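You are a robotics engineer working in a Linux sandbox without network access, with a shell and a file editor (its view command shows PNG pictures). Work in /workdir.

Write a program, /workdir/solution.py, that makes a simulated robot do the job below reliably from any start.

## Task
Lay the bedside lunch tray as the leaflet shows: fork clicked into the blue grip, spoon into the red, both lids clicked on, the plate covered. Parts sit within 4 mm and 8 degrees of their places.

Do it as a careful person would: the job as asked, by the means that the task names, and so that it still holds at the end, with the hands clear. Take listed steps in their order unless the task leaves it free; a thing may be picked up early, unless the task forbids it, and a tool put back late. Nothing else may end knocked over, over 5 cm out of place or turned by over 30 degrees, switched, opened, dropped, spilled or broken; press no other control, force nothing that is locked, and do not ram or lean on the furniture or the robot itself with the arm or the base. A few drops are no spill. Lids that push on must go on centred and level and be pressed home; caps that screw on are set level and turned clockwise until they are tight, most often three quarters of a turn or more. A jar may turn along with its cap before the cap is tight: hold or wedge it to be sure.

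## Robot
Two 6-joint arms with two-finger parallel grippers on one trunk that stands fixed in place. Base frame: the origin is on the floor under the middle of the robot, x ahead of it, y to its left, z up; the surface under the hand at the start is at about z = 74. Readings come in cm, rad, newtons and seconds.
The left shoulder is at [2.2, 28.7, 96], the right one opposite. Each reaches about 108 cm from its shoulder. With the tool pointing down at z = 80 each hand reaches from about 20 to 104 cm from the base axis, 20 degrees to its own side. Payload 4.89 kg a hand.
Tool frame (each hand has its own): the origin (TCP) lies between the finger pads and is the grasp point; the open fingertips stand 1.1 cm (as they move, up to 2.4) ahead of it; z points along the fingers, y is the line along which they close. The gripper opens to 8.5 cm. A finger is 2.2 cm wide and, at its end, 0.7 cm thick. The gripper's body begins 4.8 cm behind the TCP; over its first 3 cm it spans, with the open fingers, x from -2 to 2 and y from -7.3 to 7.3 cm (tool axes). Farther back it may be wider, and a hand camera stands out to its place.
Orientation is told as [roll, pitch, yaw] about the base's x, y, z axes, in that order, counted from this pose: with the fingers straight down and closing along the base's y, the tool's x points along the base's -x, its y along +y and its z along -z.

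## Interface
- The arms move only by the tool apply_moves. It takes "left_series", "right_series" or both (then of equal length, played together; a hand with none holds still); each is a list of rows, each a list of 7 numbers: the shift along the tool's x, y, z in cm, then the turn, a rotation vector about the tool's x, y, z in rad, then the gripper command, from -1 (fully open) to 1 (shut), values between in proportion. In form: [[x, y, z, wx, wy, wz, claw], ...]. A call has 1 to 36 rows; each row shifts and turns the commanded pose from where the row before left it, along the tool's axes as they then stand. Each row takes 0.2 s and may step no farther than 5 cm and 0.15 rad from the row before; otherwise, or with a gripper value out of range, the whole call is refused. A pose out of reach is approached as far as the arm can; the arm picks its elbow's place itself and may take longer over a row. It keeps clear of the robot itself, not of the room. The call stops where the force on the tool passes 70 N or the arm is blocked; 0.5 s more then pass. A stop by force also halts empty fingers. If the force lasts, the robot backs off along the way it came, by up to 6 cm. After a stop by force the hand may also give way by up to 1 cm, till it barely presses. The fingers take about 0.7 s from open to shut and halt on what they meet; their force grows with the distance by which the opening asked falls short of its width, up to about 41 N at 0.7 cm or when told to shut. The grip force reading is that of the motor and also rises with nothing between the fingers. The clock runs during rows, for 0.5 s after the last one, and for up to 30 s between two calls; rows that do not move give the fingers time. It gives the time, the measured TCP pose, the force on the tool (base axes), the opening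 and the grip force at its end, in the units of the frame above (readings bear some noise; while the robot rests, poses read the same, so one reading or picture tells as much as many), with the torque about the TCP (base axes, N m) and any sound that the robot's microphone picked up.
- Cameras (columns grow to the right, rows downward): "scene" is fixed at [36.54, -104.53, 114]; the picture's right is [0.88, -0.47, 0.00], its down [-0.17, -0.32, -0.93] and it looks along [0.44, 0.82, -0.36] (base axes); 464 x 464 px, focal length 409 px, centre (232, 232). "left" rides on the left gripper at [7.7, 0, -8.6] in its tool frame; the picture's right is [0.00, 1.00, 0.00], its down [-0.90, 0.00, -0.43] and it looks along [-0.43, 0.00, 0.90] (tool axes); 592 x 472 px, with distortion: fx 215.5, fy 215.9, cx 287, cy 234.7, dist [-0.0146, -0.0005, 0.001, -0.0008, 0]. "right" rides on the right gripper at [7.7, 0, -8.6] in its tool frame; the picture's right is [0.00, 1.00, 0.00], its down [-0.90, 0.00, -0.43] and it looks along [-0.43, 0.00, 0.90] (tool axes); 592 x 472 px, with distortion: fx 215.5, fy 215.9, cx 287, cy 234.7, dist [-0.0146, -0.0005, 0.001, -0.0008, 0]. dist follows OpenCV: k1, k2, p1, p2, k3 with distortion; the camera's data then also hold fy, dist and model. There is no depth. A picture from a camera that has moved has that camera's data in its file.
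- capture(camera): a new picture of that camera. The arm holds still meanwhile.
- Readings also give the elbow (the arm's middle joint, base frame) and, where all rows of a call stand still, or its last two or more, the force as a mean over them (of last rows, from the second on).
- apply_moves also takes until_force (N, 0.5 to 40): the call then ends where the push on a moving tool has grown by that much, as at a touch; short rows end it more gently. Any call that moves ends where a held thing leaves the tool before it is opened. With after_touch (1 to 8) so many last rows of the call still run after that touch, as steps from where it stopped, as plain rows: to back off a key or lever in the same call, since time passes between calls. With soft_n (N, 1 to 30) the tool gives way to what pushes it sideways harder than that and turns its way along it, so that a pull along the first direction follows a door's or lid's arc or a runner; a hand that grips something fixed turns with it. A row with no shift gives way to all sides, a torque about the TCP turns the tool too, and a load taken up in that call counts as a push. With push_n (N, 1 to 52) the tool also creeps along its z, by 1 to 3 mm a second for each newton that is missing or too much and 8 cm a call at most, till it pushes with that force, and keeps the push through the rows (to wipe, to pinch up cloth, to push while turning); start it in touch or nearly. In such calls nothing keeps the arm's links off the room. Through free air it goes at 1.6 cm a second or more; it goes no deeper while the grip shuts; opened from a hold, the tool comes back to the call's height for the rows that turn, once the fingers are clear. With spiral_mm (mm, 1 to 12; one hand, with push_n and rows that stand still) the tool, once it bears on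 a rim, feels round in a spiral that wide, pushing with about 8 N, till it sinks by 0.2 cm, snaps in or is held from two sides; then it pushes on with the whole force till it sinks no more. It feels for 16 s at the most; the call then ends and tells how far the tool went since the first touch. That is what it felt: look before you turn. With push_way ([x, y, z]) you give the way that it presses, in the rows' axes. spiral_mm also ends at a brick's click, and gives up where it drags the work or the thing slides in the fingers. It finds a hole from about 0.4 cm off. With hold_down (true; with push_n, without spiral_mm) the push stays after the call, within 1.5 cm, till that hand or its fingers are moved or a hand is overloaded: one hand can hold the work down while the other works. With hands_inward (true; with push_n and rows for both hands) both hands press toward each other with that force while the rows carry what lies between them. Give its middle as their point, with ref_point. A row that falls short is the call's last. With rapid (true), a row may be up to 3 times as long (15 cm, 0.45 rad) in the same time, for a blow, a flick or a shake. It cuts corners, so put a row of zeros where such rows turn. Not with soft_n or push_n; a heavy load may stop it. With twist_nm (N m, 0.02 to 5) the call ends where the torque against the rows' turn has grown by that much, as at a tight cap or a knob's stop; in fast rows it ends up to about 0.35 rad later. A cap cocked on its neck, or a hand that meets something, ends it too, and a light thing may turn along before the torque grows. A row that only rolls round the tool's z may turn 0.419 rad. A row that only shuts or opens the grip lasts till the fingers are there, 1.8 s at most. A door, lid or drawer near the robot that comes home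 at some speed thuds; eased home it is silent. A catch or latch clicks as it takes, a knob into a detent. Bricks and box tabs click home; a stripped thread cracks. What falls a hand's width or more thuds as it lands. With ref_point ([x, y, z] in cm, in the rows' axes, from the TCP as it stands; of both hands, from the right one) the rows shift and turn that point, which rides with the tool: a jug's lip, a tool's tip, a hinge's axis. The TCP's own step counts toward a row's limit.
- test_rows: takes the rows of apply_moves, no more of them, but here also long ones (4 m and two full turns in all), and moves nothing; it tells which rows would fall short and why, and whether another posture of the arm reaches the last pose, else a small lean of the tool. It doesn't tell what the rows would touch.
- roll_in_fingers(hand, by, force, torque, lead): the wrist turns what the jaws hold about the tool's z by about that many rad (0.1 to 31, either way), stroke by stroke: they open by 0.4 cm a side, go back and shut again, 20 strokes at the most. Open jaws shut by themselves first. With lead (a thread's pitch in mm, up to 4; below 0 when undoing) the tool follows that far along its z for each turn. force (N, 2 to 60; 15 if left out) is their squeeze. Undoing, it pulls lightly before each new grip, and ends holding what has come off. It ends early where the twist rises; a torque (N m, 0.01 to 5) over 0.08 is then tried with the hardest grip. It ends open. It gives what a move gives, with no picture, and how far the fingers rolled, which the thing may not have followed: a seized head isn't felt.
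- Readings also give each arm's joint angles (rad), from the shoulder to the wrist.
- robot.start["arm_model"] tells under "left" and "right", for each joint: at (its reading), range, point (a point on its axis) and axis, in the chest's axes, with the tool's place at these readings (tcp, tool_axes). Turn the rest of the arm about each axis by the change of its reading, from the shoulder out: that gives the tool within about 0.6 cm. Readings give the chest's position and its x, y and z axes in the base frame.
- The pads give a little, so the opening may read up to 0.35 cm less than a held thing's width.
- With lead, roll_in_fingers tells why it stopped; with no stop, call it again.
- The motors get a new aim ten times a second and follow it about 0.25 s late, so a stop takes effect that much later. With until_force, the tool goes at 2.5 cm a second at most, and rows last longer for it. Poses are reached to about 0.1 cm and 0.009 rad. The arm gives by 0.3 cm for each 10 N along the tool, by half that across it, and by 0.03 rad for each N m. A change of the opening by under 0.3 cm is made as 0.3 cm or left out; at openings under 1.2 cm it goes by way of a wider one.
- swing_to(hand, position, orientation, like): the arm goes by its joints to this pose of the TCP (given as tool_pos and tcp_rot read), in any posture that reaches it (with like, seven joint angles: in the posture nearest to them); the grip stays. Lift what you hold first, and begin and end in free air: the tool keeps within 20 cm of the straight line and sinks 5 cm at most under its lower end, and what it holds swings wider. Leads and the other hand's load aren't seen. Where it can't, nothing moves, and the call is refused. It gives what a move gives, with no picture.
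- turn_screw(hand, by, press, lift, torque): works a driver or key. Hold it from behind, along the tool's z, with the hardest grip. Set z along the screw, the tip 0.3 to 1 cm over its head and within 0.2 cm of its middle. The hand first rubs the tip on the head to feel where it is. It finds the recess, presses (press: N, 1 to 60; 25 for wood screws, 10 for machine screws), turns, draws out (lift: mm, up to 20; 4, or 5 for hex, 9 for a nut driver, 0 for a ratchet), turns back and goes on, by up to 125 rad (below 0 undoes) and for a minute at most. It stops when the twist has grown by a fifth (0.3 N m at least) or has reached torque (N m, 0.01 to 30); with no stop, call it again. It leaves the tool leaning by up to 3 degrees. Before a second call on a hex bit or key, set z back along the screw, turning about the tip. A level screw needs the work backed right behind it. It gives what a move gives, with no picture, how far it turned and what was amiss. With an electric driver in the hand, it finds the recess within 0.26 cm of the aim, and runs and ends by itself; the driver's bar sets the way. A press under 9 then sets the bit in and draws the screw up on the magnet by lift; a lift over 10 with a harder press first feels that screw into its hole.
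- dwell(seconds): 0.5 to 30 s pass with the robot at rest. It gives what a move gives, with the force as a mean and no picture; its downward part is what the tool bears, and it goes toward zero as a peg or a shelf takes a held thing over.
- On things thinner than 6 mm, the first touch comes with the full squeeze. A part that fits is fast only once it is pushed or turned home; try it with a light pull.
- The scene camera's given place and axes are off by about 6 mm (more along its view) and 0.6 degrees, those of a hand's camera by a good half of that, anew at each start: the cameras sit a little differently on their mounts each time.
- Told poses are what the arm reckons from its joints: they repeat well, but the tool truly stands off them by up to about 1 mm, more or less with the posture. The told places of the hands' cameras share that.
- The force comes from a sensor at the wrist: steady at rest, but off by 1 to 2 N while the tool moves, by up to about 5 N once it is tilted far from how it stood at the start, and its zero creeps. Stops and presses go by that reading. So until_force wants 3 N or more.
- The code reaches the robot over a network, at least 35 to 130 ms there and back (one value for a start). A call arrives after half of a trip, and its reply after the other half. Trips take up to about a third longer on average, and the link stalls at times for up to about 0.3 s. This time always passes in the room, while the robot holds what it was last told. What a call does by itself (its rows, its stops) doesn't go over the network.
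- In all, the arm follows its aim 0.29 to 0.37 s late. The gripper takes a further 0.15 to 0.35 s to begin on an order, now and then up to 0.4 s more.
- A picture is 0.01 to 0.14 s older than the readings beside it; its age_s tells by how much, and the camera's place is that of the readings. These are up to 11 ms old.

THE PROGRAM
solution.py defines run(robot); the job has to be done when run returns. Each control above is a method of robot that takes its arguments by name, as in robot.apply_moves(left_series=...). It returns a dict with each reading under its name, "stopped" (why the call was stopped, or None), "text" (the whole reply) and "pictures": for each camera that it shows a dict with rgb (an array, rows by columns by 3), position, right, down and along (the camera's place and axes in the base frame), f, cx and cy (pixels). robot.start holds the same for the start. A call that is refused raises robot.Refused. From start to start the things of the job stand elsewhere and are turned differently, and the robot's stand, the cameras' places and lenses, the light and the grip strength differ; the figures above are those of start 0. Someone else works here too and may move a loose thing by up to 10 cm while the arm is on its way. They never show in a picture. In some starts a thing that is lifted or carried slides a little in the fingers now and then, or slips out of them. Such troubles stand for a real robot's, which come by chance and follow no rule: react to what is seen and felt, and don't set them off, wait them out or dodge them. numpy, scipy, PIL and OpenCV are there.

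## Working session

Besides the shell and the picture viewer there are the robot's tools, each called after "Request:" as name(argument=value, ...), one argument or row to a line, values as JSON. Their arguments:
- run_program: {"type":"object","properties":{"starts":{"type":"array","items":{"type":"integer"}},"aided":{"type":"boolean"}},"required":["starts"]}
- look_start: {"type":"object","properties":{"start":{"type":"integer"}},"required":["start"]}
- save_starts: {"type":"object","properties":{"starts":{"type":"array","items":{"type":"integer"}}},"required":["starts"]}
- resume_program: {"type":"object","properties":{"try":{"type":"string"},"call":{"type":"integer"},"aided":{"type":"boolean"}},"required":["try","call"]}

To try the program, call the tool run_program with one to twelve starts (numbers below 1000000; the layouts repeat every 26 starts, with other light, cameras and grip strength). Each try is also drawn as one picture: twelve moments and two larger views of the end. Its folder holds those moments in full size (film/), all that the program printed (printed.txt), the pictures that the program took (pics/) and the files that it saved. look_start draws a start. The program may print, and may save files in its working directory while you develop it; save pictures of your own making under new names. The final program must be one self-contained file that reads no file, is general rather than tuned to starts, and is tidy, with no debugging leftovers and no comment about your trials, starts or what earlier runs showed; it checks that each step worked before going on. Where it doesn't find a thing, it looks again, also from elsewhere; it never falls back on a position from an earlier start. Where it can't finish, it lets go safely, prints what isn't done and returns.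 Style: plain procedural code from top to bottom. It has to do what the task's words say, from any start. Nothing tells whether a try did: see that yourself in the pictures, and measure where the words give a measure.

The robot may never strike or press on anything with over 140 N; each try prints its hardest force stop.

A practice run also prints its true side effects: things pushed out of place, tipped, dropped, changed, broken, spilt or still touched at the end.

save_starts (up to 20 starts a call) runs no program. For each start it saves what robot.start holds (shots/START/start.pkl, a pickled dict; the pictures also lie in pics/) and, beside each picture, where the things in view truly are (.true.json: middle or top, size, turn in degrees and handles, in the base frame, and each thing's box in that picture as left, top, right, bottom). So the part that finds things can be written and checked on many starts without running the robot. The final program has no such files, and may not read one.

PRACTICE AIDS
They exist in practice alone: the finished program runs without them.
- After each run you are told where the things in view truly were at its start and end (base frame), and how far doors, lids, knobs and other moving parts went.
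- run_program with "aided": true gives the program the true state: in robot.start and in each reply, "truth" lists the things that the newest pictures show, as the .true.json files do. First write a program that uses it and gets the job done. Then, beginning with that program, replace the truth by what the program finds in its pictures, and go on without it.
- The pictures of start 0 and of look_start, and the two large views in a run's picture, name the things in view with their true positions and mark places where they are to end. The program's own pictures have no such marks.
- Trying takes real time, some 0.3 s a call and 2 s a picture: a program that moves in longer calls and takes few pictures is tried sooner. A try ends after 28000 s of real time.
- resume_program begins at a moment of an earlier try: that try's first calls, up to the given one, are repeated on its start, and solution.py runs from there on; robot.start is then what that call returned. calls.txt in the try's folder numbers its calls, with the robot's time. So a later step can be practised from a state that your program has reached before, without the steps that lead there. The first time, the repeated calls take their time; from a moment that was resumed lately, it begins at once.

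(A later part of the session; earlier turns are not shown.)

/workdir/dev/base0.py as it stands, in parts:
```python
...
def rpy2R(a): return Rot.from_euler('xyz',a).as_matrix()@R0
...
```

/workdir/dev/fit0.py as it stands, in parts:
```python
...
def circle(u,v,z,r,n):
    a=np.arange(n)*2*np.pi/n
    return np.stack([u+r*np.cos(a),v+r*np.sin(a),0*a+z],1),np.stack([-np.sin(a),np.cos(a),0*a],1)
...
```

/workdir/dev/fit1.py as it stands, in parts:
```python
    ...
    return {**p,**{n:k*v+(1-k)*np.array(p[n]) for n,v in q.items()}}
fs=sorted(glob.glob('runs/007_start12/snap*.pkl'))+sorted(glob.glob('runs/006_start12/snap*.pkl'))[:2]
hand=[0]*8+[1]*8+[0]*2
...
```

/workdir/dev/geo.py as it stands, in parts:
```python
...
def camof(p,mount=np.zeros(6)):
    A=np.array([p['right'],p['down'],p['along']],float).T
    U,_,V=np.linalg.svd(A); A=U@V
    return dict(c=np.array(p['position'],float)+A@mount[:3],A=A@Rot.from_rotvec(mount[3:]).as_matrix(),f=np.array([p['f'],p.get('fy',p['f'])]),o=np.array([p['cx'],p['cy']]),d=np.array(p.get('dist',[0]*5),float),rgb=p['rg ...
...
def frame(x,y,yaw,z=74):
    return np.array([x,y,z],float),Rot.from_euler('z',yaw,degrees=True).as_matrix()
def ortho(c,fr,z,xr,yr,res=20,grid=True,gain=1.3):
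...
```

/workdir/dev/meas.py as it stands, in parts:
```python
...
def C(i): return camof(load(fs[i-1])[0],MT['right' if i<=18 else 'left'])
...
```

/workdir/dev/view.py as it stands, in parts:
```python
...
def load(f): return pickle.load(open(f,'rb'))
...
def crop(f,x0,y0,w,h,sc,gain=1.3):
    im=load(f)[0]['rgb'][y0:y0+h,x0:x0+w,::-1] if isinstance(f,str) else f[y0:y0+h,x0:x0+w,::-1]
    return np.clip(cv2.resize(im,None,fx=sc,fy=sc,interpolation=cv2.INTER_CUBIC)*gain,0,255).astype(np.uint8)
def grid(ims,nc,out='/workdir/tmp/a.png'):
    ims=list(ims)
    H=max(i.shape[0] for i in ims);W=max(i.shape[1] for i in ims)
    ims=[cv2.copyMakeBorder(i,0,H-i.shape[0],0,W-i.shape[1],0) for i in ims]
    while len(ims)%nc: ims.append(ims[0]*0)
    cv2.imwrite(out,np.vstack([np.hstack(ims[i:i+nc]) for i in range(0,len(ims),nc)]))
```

View /workdir/start0/pics/000_scene.png

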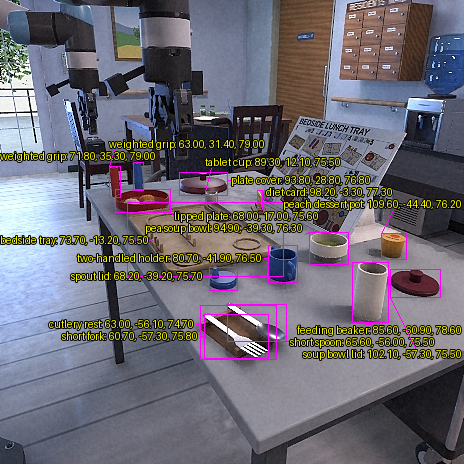

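```bash
cd /workdir; python3 dev/layouts.py > /dev/null; cat runs/013_start12/solution.py | sed -n 52,200p; python3 dev/view.py 1.0 shots/3/pics/000_left.png shots/3/pics/000_right.png shots/7/pics/000_left.png shots/7/pics/000_right.png shots/14/pics/000_left.png shots/14/pics/000_right.png
```

```text
def move(h,nm,xy,z,yaw,w0,w1,uv,yaw2,off=(0,0),drop=0.7,force=3,lift=12,press=0):
    print('=====',nm)
    grip(h,w0)
    o=lambda y:Rot.from_euler('z',y*D).apply([*off,0])[:2]
    p=np.array(xy)+o(yaw)
    go(h,P(*S['cmd'][h][:2],96,0,S['cmd'][h][5]/D),quiet=True)
    go(h,P(*p,96,0,yaw),quiet=True); go(h,P(*p,z+5,0,yaw),quiet=True); snap(h,'pre')
    go(h,P(*p,z,0,yaw),step=0.5,until_force=5); grip(h,w1); show(nm); by(h,dz=2,step=0.5); go(h,P(*p,z+lift,0,yaw),step=2); snap(h,'held'); show(nm)
    t=tray(*uv)+o(yaw2)
    go(h,P(*t,z+lift,0,yaw2),step=3); go(h,P(*t,z+drop+2,0,yaw2),step=2); snap(h,'above'); show(nm); print('  aim',tray(*uv))
    go(h,P(*t,z+drop-2.5,0,yaw2),step=0.2,until_force=force); snap(h,'down'); show(nm)
    if press:
        for i in range(14):
            r=by(h,dz=-0.15,hold=2)
            if 'heard' in r['text']: print(list(r)); break
            if r[h+'_wrist_force'][2]>press: break
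        snap(h,'pressed'); show(nm)
    grip(h,w0); by(h,dz=6,step=1.5); snap(h,'after'); show(nm,'tray')
def run(robot):
    init(robot)
    L,R='left','right'
    go(L,P(55,35,105))
    move(R,'pot',(83.3,-5.1),77.9,10,7,0,(1.11,9.83),10)
    move(R,'cup',(88.2,-42.3),77.6,0,6,0,(-6.3,9.83),10)
    go(R,P(55,-40,105))
    move(L,'card',(83.8,8.8),80.2,-113,2.5,0,(-14.65,9.9),TY-90,drop=0.3)
    move(L,'lipped',(56,28),77.6,6,2.4,0,(-10.61,-4.0),TY,off=(0,-8.1),lift=8)
    move(L,'cover',(78.9,25.4),79.8,0,5,0,(-10.61,-4.0),0,drop=3.5)
    go(L,P(55,35,105))
    move(R,'soup bowl',(89.1,-30.8),79.5,0,2.4,0,(14.55,-7.98),0,off=(0,-4.02))
    move(R,'bowl lid',(75.3,-50.6),77.8,0,5,0,(14.55,-7.98),0,drop=5.0,press=45)
    move(R,'holder',(74.8,-34.9),78.2,92,7.5,0,(12.43,7.84),TY+90)
    move(R,'beaker',(54.8,-33.5),82.3,0,7,0,(12.43,7.84),0,drop=1.2,lift=14)
    move(R,'spout',(64.3,-36.0),76.25,53,7.5,0,(12.43,7.84),TY+90,drop=9.7,lift=16,press=45)
    go(R,P(55,-40,105))
```

View /workdir/tmp/a.png

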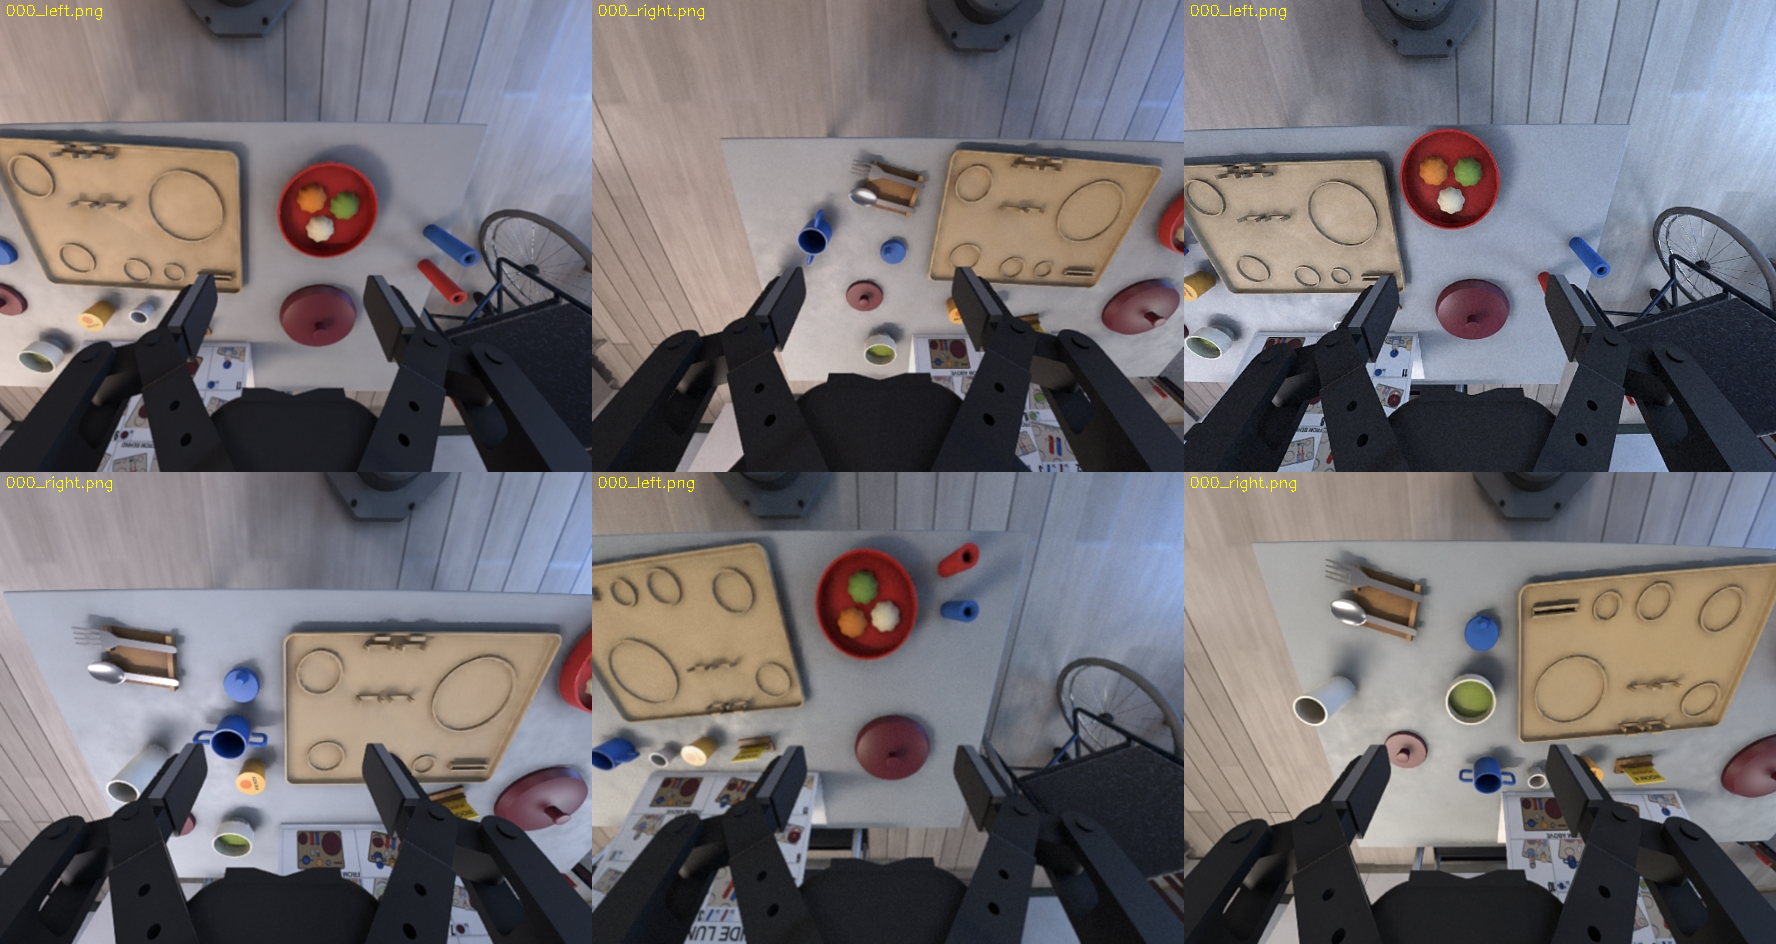

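View /workdir/tmp/lay0.png

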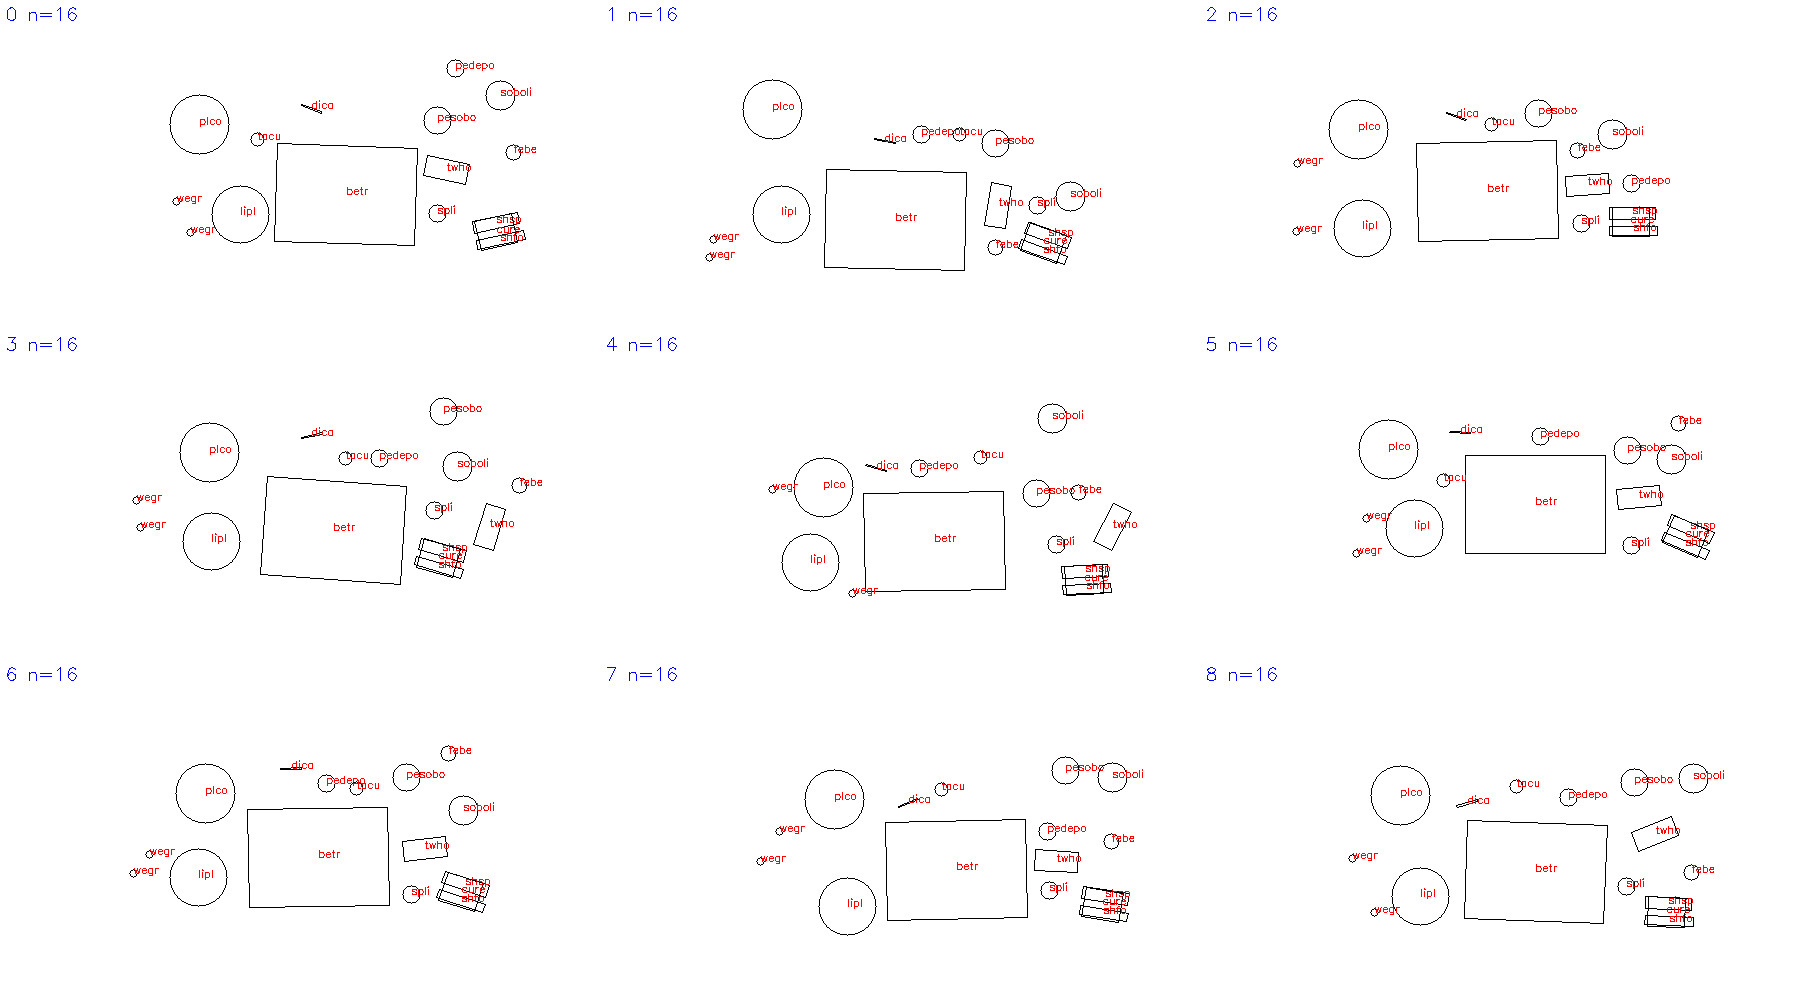

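```bash
cd /workdir; sed -n 52,200p runs/018_start12/solution.py; python3 - <<'E'
import sys; sys.path.insert(0,'dev')
from view import *
fs=sorted(glob.glob('runs/018_start12/snap*.pkl'))
print(fs)
grid([crop(f,0,0,592,472,1.0,1.8) for f in fs[:5]],3)
E
sed -n 52,200p runs/008_start12/solution.py; sed -n 52,200p runs/016_start12/solution.py;  sed -n 52,200p runs/009_start12/solution.py
```

```text
def run(robot):
    init(robot)
    L,R='left','right'
    go(R,P(60,-25,112,0,0)); go(L,P(60,2,105,-70,-90)); snap(L,'side')
    grip(R,3); snap(L,'side')
    go(R,P(60,-25,112,0,90)); snap(L,'front'); grip(R,0); snap(L,'front'); grip(R,8.5); snap(L,'front')
    go(L,P(60,30,105)); go(R,P(55,-40,105))
    for w in (8.5,7.5,6.5,5.5,4.5,3.5,2.5,1.5,0):
        grip(R,w); snap(R,'w%d'%(w*10))
    h=L
    yaw=-113+90
    grip(h,7.6); go(h,P(83.8,8.8,92,-20,yaw))
    T=np.array([83.8,8.8,78.3])-rot([0,-20*D,yaw*D])@[0,0,1.0]
    for w in (5.9,5.8,5.7,5.5,0):
        go(h,P(*T,-20,yaw),step=1,until_force=4); grip(h,w); by(h,dz=0.6,step=0.3); snap(h,'edge'); show('card'); by(h,dz=-0.6,step=0.3); grip(h,7.6)
    by(h,dz=10)
['runs/018_start12/snap_001_side.pkl', 'runs/018_start12/snap_002_side.pkl', 'runs/018_start12/snap_003_front.pkl', 'runs/018_start12/snap_004_front.pkl', 'runs/018_start12/snap_005_front.pkl', 'runs/018_start12/snap_006_w85.pkl', 'runs/018_start12/snap_007_w75.pkl', 'runs/018_start12/snap_008_w65.pkl', 'runs/018_start12/snap_009_w55.pkl', 'runs/018_start12/snap_010_w45.pkl', 'runs/018_start12/snap_011_w35.pkl', 'runs/018_start12/snap_012_w25.pkl', 'runs/018_start12/snap_013_w15.pkl', 'runs/018_start12/snap_014_w0.pkl', 'runs/018_start12/snap_015_edge.pkl', 'runs/018_start12/snap_016_edge.pkl', 'runs/018_start12/snap_017_edge.pkl', 'runs/018_start12/snap_018_edge.pkl',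 'runs/018_start12/snap_019_edge.pkl']
def run(robot):
    init(robot)
    go('right',P(50,-55,105))
    h='left'
    go(h,P(60,20,100)); p=snap(h); print(p['position'],rot(meas(h)[3:]).T@(p['position']-meas(h)[:3]))
    still(h,4); p=snap(h); print(p['position'],rot(meas(h)[3:]).T@(p['position']-meas(h)[:3]))
    for (x,y),u in(((59.95,50.6),6.55),((61.45,41.25),1.75)):
        grip(h,5.5)
        go(h,P(x-6,y,92,-45,0)); go(h,P(x-4,y,85,-45,0)); snap(h,'pre'); snap('scene')
        go(h,P(x-0.7,y,80.7,-45,0),step=1); grip(h,0); by(h,dz=10,step=2); snap(h,'held'); show('grip'); still(h)
        # TCP relative to grip centre: 1.7 along axis, 0.7 behind
        t=tray(u,-8+0.15+1.7)
        go(h,P(*t,88,45,TY)); go(h,P(*t,80,45,TY),step=2); snap(h,'above'); show('grip')
        go(h,P(*t,76.8,45,TY),step=0.3,until_force=4); still(h); snap(h,'down'); show('grip')
        grip(h,3.9); by(h,dz=10,step=2); grip(h,8.5); snap(h,'after'); show('grip','tray')
        by(h,dz=8)
    go(h,P(55,45,100))
def run(robot):
    init(robot)
    h='right'
    S['cmd'][h]=P(*tray(1.6,-1.4),78.4,0,TY)
    l='left'
    grip(l,0)
    a,p=-60,-30
    def F(u,v,z): 
        t=np.r_[tray(u,v),z]-rot([0,p*D,a*D])@[1.1,0,2.4]; return P(*t,p,a)
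    go(l,F(-25,-10,90));go(l,F(-25,-6,79)); go(l,F(-8,-5,79),step=3); snap(l,'l');go(l,F(-8,-5,74),step=0.5,until_force=4)
    R=rot(S['cmd'][l][3:])
    still(l,8,push_n=30,push_way=[float(v) for v in R.T@[0,0,-1]],hold_down=True)
    snap(l,'l');snap('scene')
    for i in range(1,12):
        r=go(h,P(*tray(1.6,-1.4-0.15*i),78.4,0,TY),step=0.25,hold=2);S['cmd'][h]=P(*tray(1.6,-1.4-0.15*i),78.4,0,TY)
        print('  left',r['left_wrist_force'],r['left_tool_pos'])
        snap('left','l') if i%4==0 else None
        if i%4==0:show('fork','tray')
        if np.linalg.norm(r[h+'_wrist_force'])>40 or 'reach' in r['text']: break
    snap(h,'in'); show('fork','grip','tray')
    go(h,P(*tray(1.6,-2.3),78.4,0,TY),step=0.25,hold=2)
    grip(h,3); by(h,dz=10,step=2); snap(h,'after'); show('fork','grip','tray')
    by(l,dz=4,step=1); by(l,dy=20)
def run(robot):
    init(robot)
    h='right'
    for nm,(x,y),u in(('fork',(60.5,-42.15-6.6),1.6),('spoon',(65.5,-42.15-6.6),6.4)):
        grip(h,3)
        go(h,P(x,y,90,0,-90)); go(h,P(x,y,80,0,-90)); snap(h,'pre')
        go(h,P(x,y,77.4,0,-90),step=0.5,until_force=5); grip(h,0); show(nm); by(h,dz=4,step=1); by(h,dz=8); snap(h,'held'); show(nm)
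        t=tray(u,-3+6.6+1)
        go(h,P(*t,89,0,TY)); go(h,P(*t,78.4,0,TY),step=2); snap(h,'above'); show(nm,'grip')
        for i in range(12):
            t=tray(u,-3+6.6+0.5-0.5*i)
            r=go(h,P(*t,78.4,0,TY),step=0.25,until_force=15)
            if r['stopped']: break
        snap(h,'in'); show(nm,'grip','tray')
        grip(h,3); by(h,dz=10,step=2); snap(h,'after'); show(nm,'grip','tray')
    go(h,P(55,-45,100))
```

View /workdir/tmp/a.png

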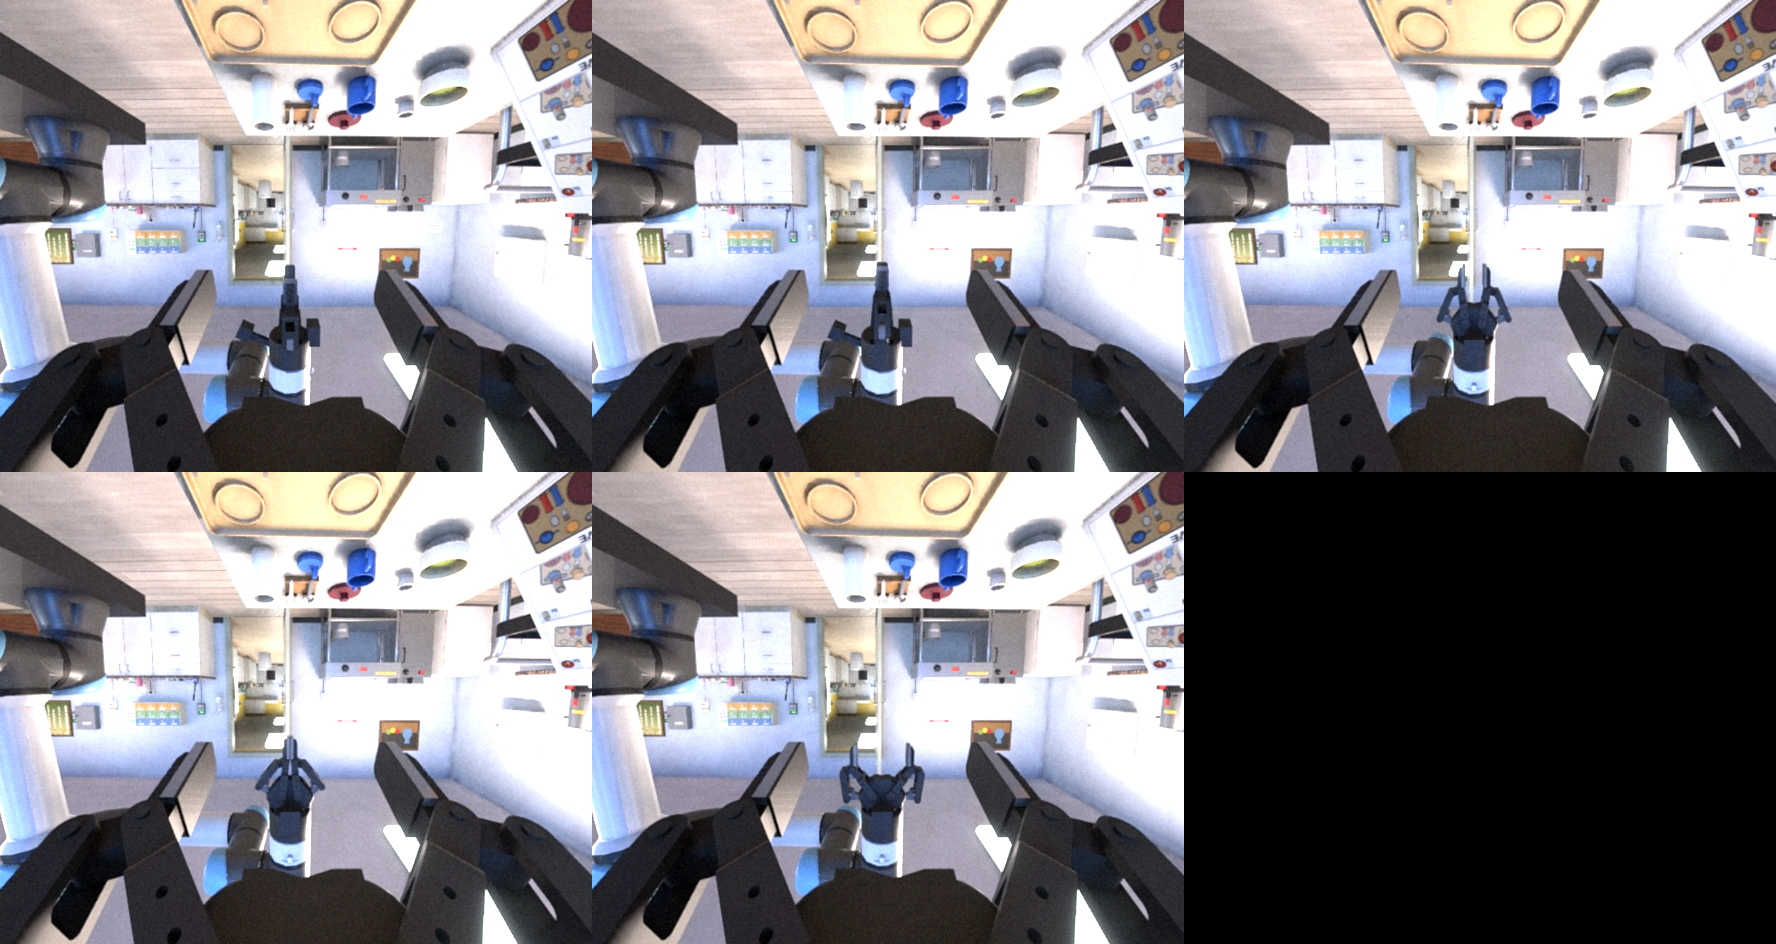

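```bash
cd /workdir; python3 - <<'E'
import sys; sys.path.insert(0,'dev')
from view import grid
from geo import *
from base0 import rpy2R
X=load('tmp/cal12.pkl')
fs=sorted(glob.glob('runs/018_start12/snap*.pkl'))
ims=[]
for i,f in enumerate(fs[:5]):
    p,_,l=load(f); c=camof(p,X[6:12]); R=rpy2R(l['right_tcp_rot']); t=np.array(l['right_tool_pos'])
    A=np.stack([R[:,0] if i<2 else R[:,1],-R[:,2],R[:,1]],1)
    if i!=1: ims.append(ortho(c,(t,A),0,(-12,12),(-4,30),18,True,2.5))
grid(ims,4)
E
```

```text
(no output)
```

View /workdir/tmp/a.png

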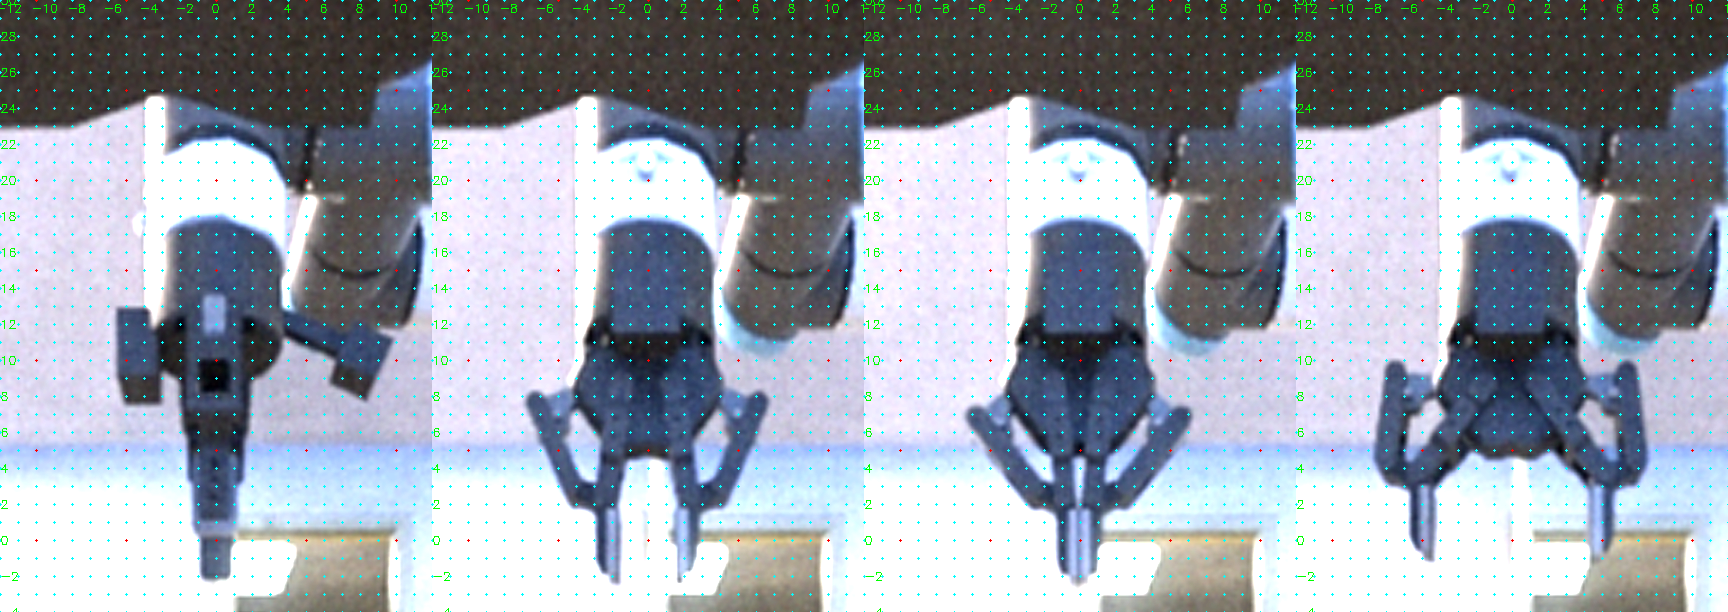

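```bash
cd /workdir; python3 - <<'E'
import sys; sys.path.insert(0,'dev')
from view import grid,crop
from geo import *
fs=sorted(glob.glob('runs/018_start12/snap*.pkl'))
ims=[]
for f in fs[5:14]:
    im=crop(f,0,220,592,252,1.0,1.6)
    for x in range(0,592,50):
        for y in range(250,472,50): cv2.circle(im,(x,y-220),1,(0,255,255),-1)
    cv2.putText(im,str(load(f)[2]['right_grip_width']),(5,15),0,0.5,(0,0,255))
    ims.append(im)
grid(ims,3)
E
```

```text
(no output)
```

View /workdir/tmp/a.png

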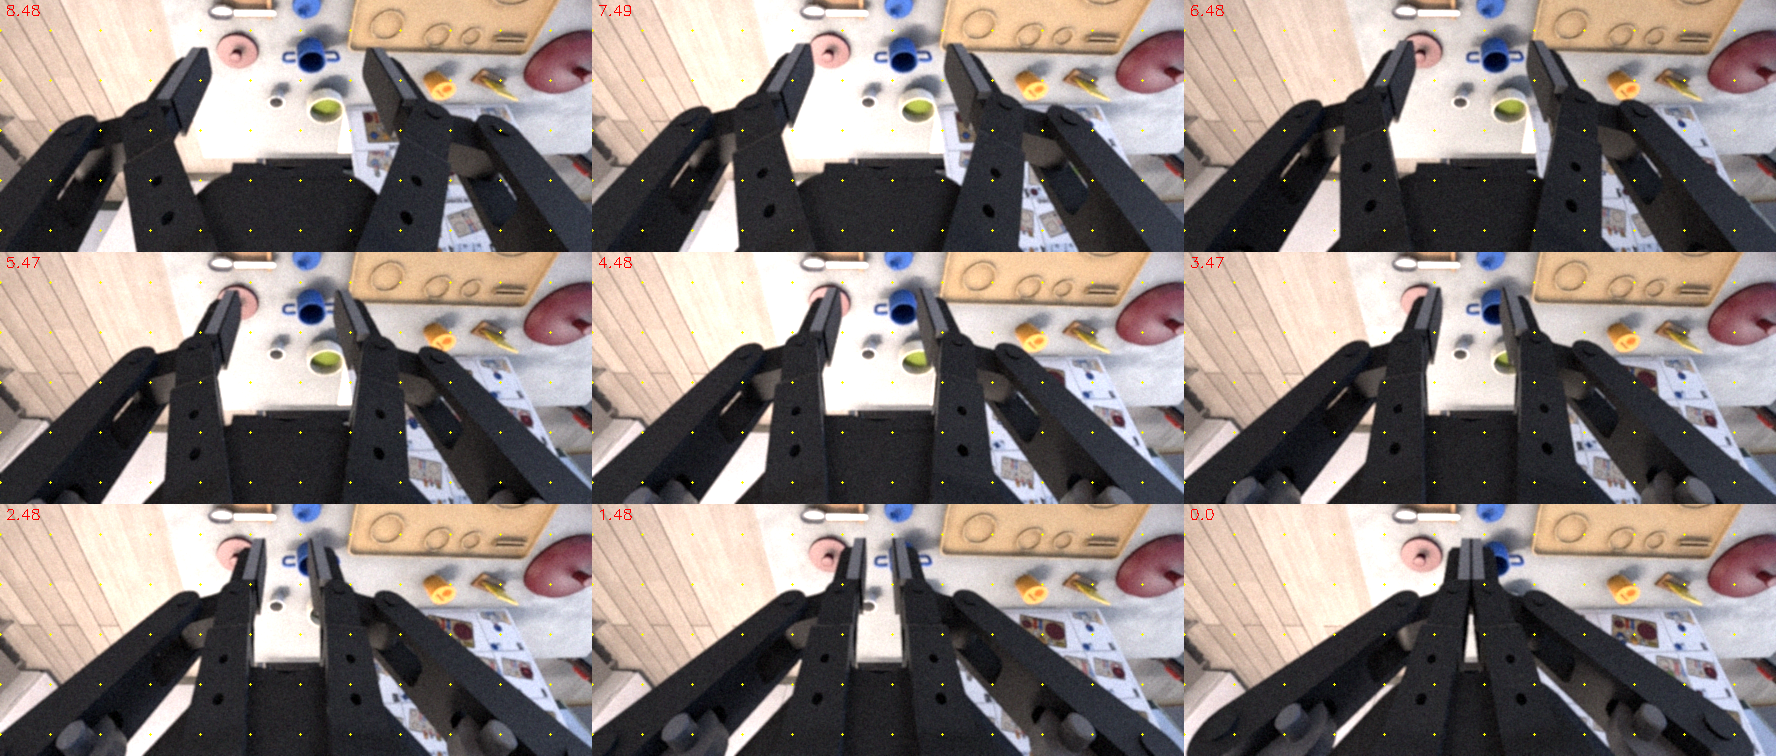

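```bash
cd /workdir; sed -n 40,200p runs/006_start12/solution.py | head -40; ls runs/006_start12/ | head -40; python3 - <<'E'
import sys; sys.path.insert(0,'dev')
from view import *
fs=sorted(glob.glob('runs/006_start12/snap*.pkl'))
ims=[]
for i,f in enumerate(fs):
    im=cv2.resize(crop(f,0,0,592,400,1.0,1.3),None,fx=0.5,fy=0.5,interpolation=cv2.INTER_AREA); cv2.putText(im,str(i+1),(5,15),0,0.5,(0,0,255)); ims.append(im)
grid(ims,6)
E
```

```text
    init(robot)
    def view(h,T,R,d,name,off=10):
        p=lookpose(T,R,d,off)
        q,_=pose(h)
        go(h,[q[0],q[1],max(q[2],92)]); go(h,[p[0],p[1],max(p[2],92)],R); go(h,p,R); snap(h,name)
    go('left',[54,40,105])
    h='right'
    view(h,[61.3,-6.6,74],ori(0,25.4,0),26,'tray',10)
    view(h,[61.3,-6.6,74],ori(0,0,0),26,'tray',25)
    view(h,[54,-11,74],ori(0,0,0),14,'cradle',20)
    view(h,[54,-11,75],ori(0,-30,0),15,'cradle',10)
    view(h,[54,-11,75],ori(0,-30,90),15,'cradle',10)
    view(h,[54,-11,75],ori(0,-30,170),15,'cradle',10)
    view(h,[71,8,75],ori(0,-30,90),15,'slot',10)
    view(h,[71,-6,75],ori(0,0,0),15,'rings',20)
    view(h,[63,-49,75.5],ori(0,0,0),14,'cutlery',20)
    view(h,[63,-49,75.5],ori(0,-35,0),15,'cutlery',0)
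    view(h,[64.3,-36,75.5],ori(0,0,0),13,'spout',15)
    view(h,[75,-35,76.5],ori(0,0,0),14,'holder',15)
    view(h,[54.8,-33.5,83],ori(0,0,0),13,'beaker',15)
    view(h,[89,-31,78],ori(0,0,0),14,'bowl',15)
    view(h,[88.2,-42.3,77],ori(0,0,0),13,'cup',15)
    view(h,[83.3,-5.1,78],ori(0,0,0),13,'pot',15)
    view(h,[83.3,-5.1,76],ori(0,-40,0),15,'pot',0)
    view(h,[89,-31,76.5],ori(0,-40,-45),17,'bowl',0)
    go(h,[70,-20,100]);go(h,[60,-45,105],ori(0,0,0))
    h='left'
    view(h,[61.4,41.3,84],ori(0,0,0),12,'grip',20)
    view(h,[59.9,50.7,84],ori(0,0,0),12,'grip',20)
    view(h,[56,28,76],ori(0,0,0),19,'plate',20)
    view(h,[78.9,25.4,77],ori(0,0,0),19,'cover',20)
    view(h,[83.8,8.8,77],ori(0,-40,-23),15,'card',0)
    view(h,[83.8,8.8,79],ori(0,0,0),13,'card',20)
    view(h,[56,28,76],ori(0,-45,0),22,'plate',0)
    view(h,[78.9,25.4,76],ori(0,-40,60),22,'cover',0)
    go(h,[60,30,105],ori(0,0,0))
calls.txt
film
film.png
pics
printed.txt
snap_001_tray.pkl
snap_002_tray.pkl
snap_003_cradle.pkl
snap_004_cradle.pkl
snap_005_cradle.pkl
snap_006_cradle.pkl
snap_007_slot.pkl
snap_008_rings.pkl
snap_009_cutlery.pkl
snap_010_cutlery.pkl
snap_011_spout.pkl
snap_012_holder.pkl
snap_013_beaker.pkl
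snap_014_bowl.pkl
snap_015_cup.pkl
snap_016_pot.pkl
snap_017_pot.pkl
snap_018_bowl.pkl
snap_019_grip.pkl
snap_020_grip.pkl
snap_021_plate.pkl
snap_022_cover.pkl
snap_023_card.pkl
snap_024_card.pkl
snap_025_plate.pkl
snap_026_cover.pkl
solution.py
```

View /workdir/tmp/a.png

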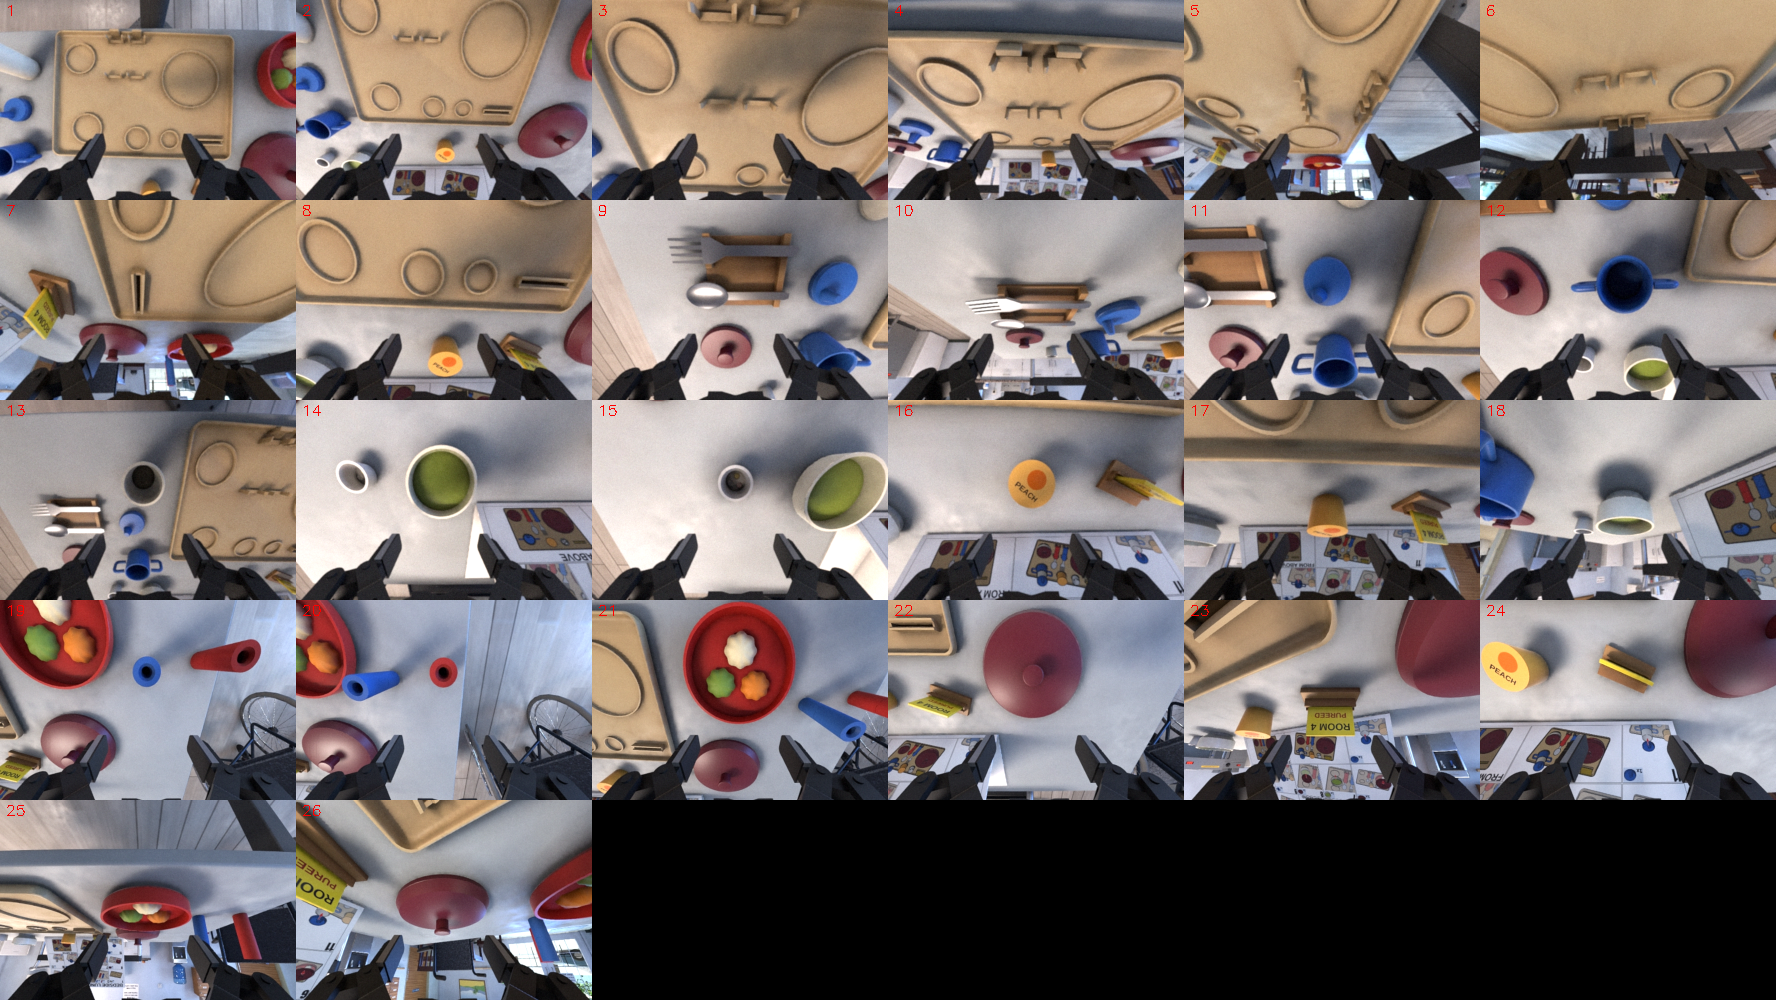

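```bash
cd /workdir; python3 - <<'E'
import sys; sys.path.insert(0,'dev')
from meas import *
ims=[ortho(C(9),frame(63,-48.3,-90),1.55,(-8,9),(-5.5,5.5),50),
ortho(C(21),frame(56,28,-84),2.0,(-9,9),(-9,9),30)]
a=np.radians(92)
fr=(np.array([74.8,-34.9,74]),np.array([[np.cos(a),0,np.sin(a)],[np.sin(a),0,-np.cos(a)],[0,1,0]]))
ims.append(ortho(C(11),fr,0,(-8,8),(-2,8),50))
a=np.radians(-113)
fr=(np.array([83.8,8.8,74]),np.array([[np.cos(a),0,np.sin(a)],[np.sin(a),0,-np.cos(a)],[0,1,0]]))
ims.append(ortho(C(23),fr,0.2,(-6,6),(-3,7),50))
grid(ims,2)
E
```

```text
(no output)
```

View /workdir/tmp/a.png

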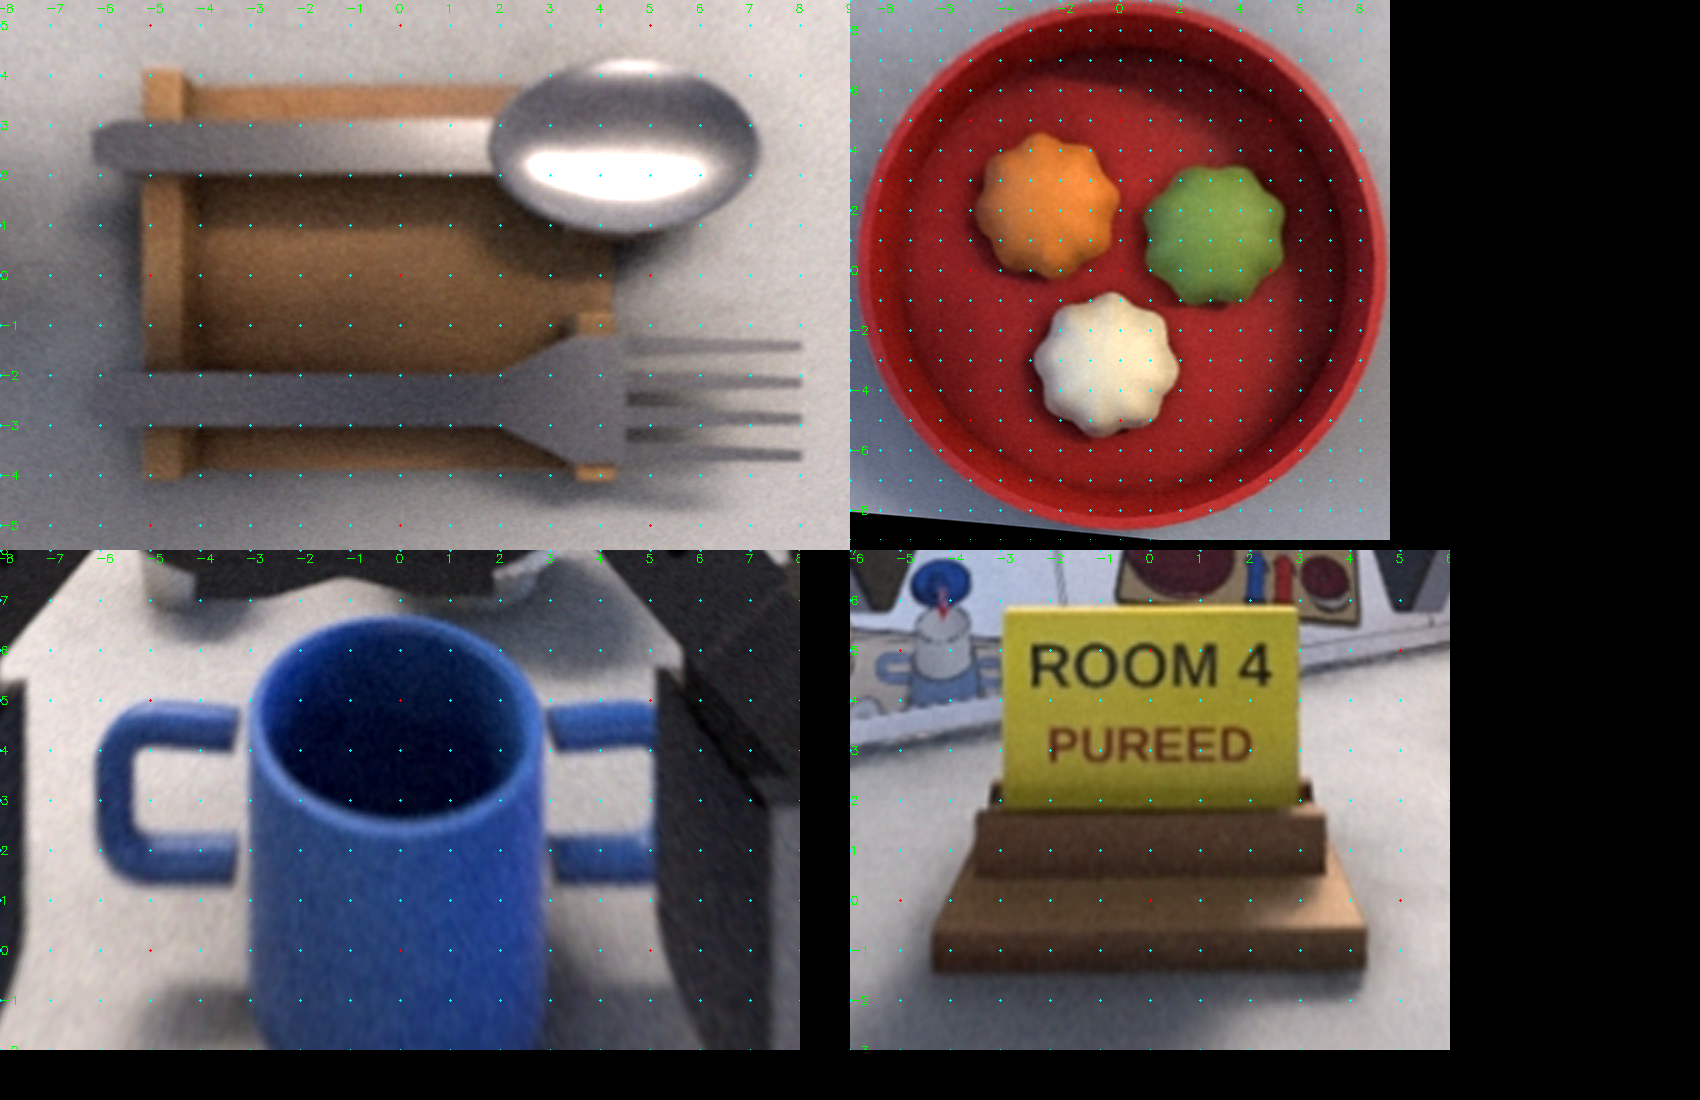

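```bash
cd /workdir; ls runs/005_start12/ tmp; python3 - <<'E'
import sys; sys.path.insert(0,'dev')
from view import *
fs=sorted(glob.glob('runs/005_start12/snap*.pkl'))
ims=[]
for i,f in enumerate(fs):
    im=cv2.resize(crop(f,0,0,592,400,1.0,1.3),None,fx=0.75,fy=0.75,interpolation=cv2.INTER_AREA); cv2.putText(im,str(i+1),(5,15),0,0.5,(0,0,255)); ims.append(im)
grid(ims,4)
E
```

```text
runs/005_start12/:
calls.txt
film
film.png
pics
printed.txt
snap_001_right.pkl
snap_002_right.pkl
snap_003_right.pkl
snap_004_right.pkl
snap_005_right.pkl
snap_006_right.pkl
snap_007_left.pkl
snap_008_left.pkl
snap_009_left.pkl
snap_010_left.pkl
snap_011_left.pkl
snap_012_left.pkl
solution.py

tmp:
a.png
cal12.pkl
fing.pkl
fingE.pkl
lay0.png
lay1.png
lay2.png
sc0.png
sc1.png
sc2.png
```

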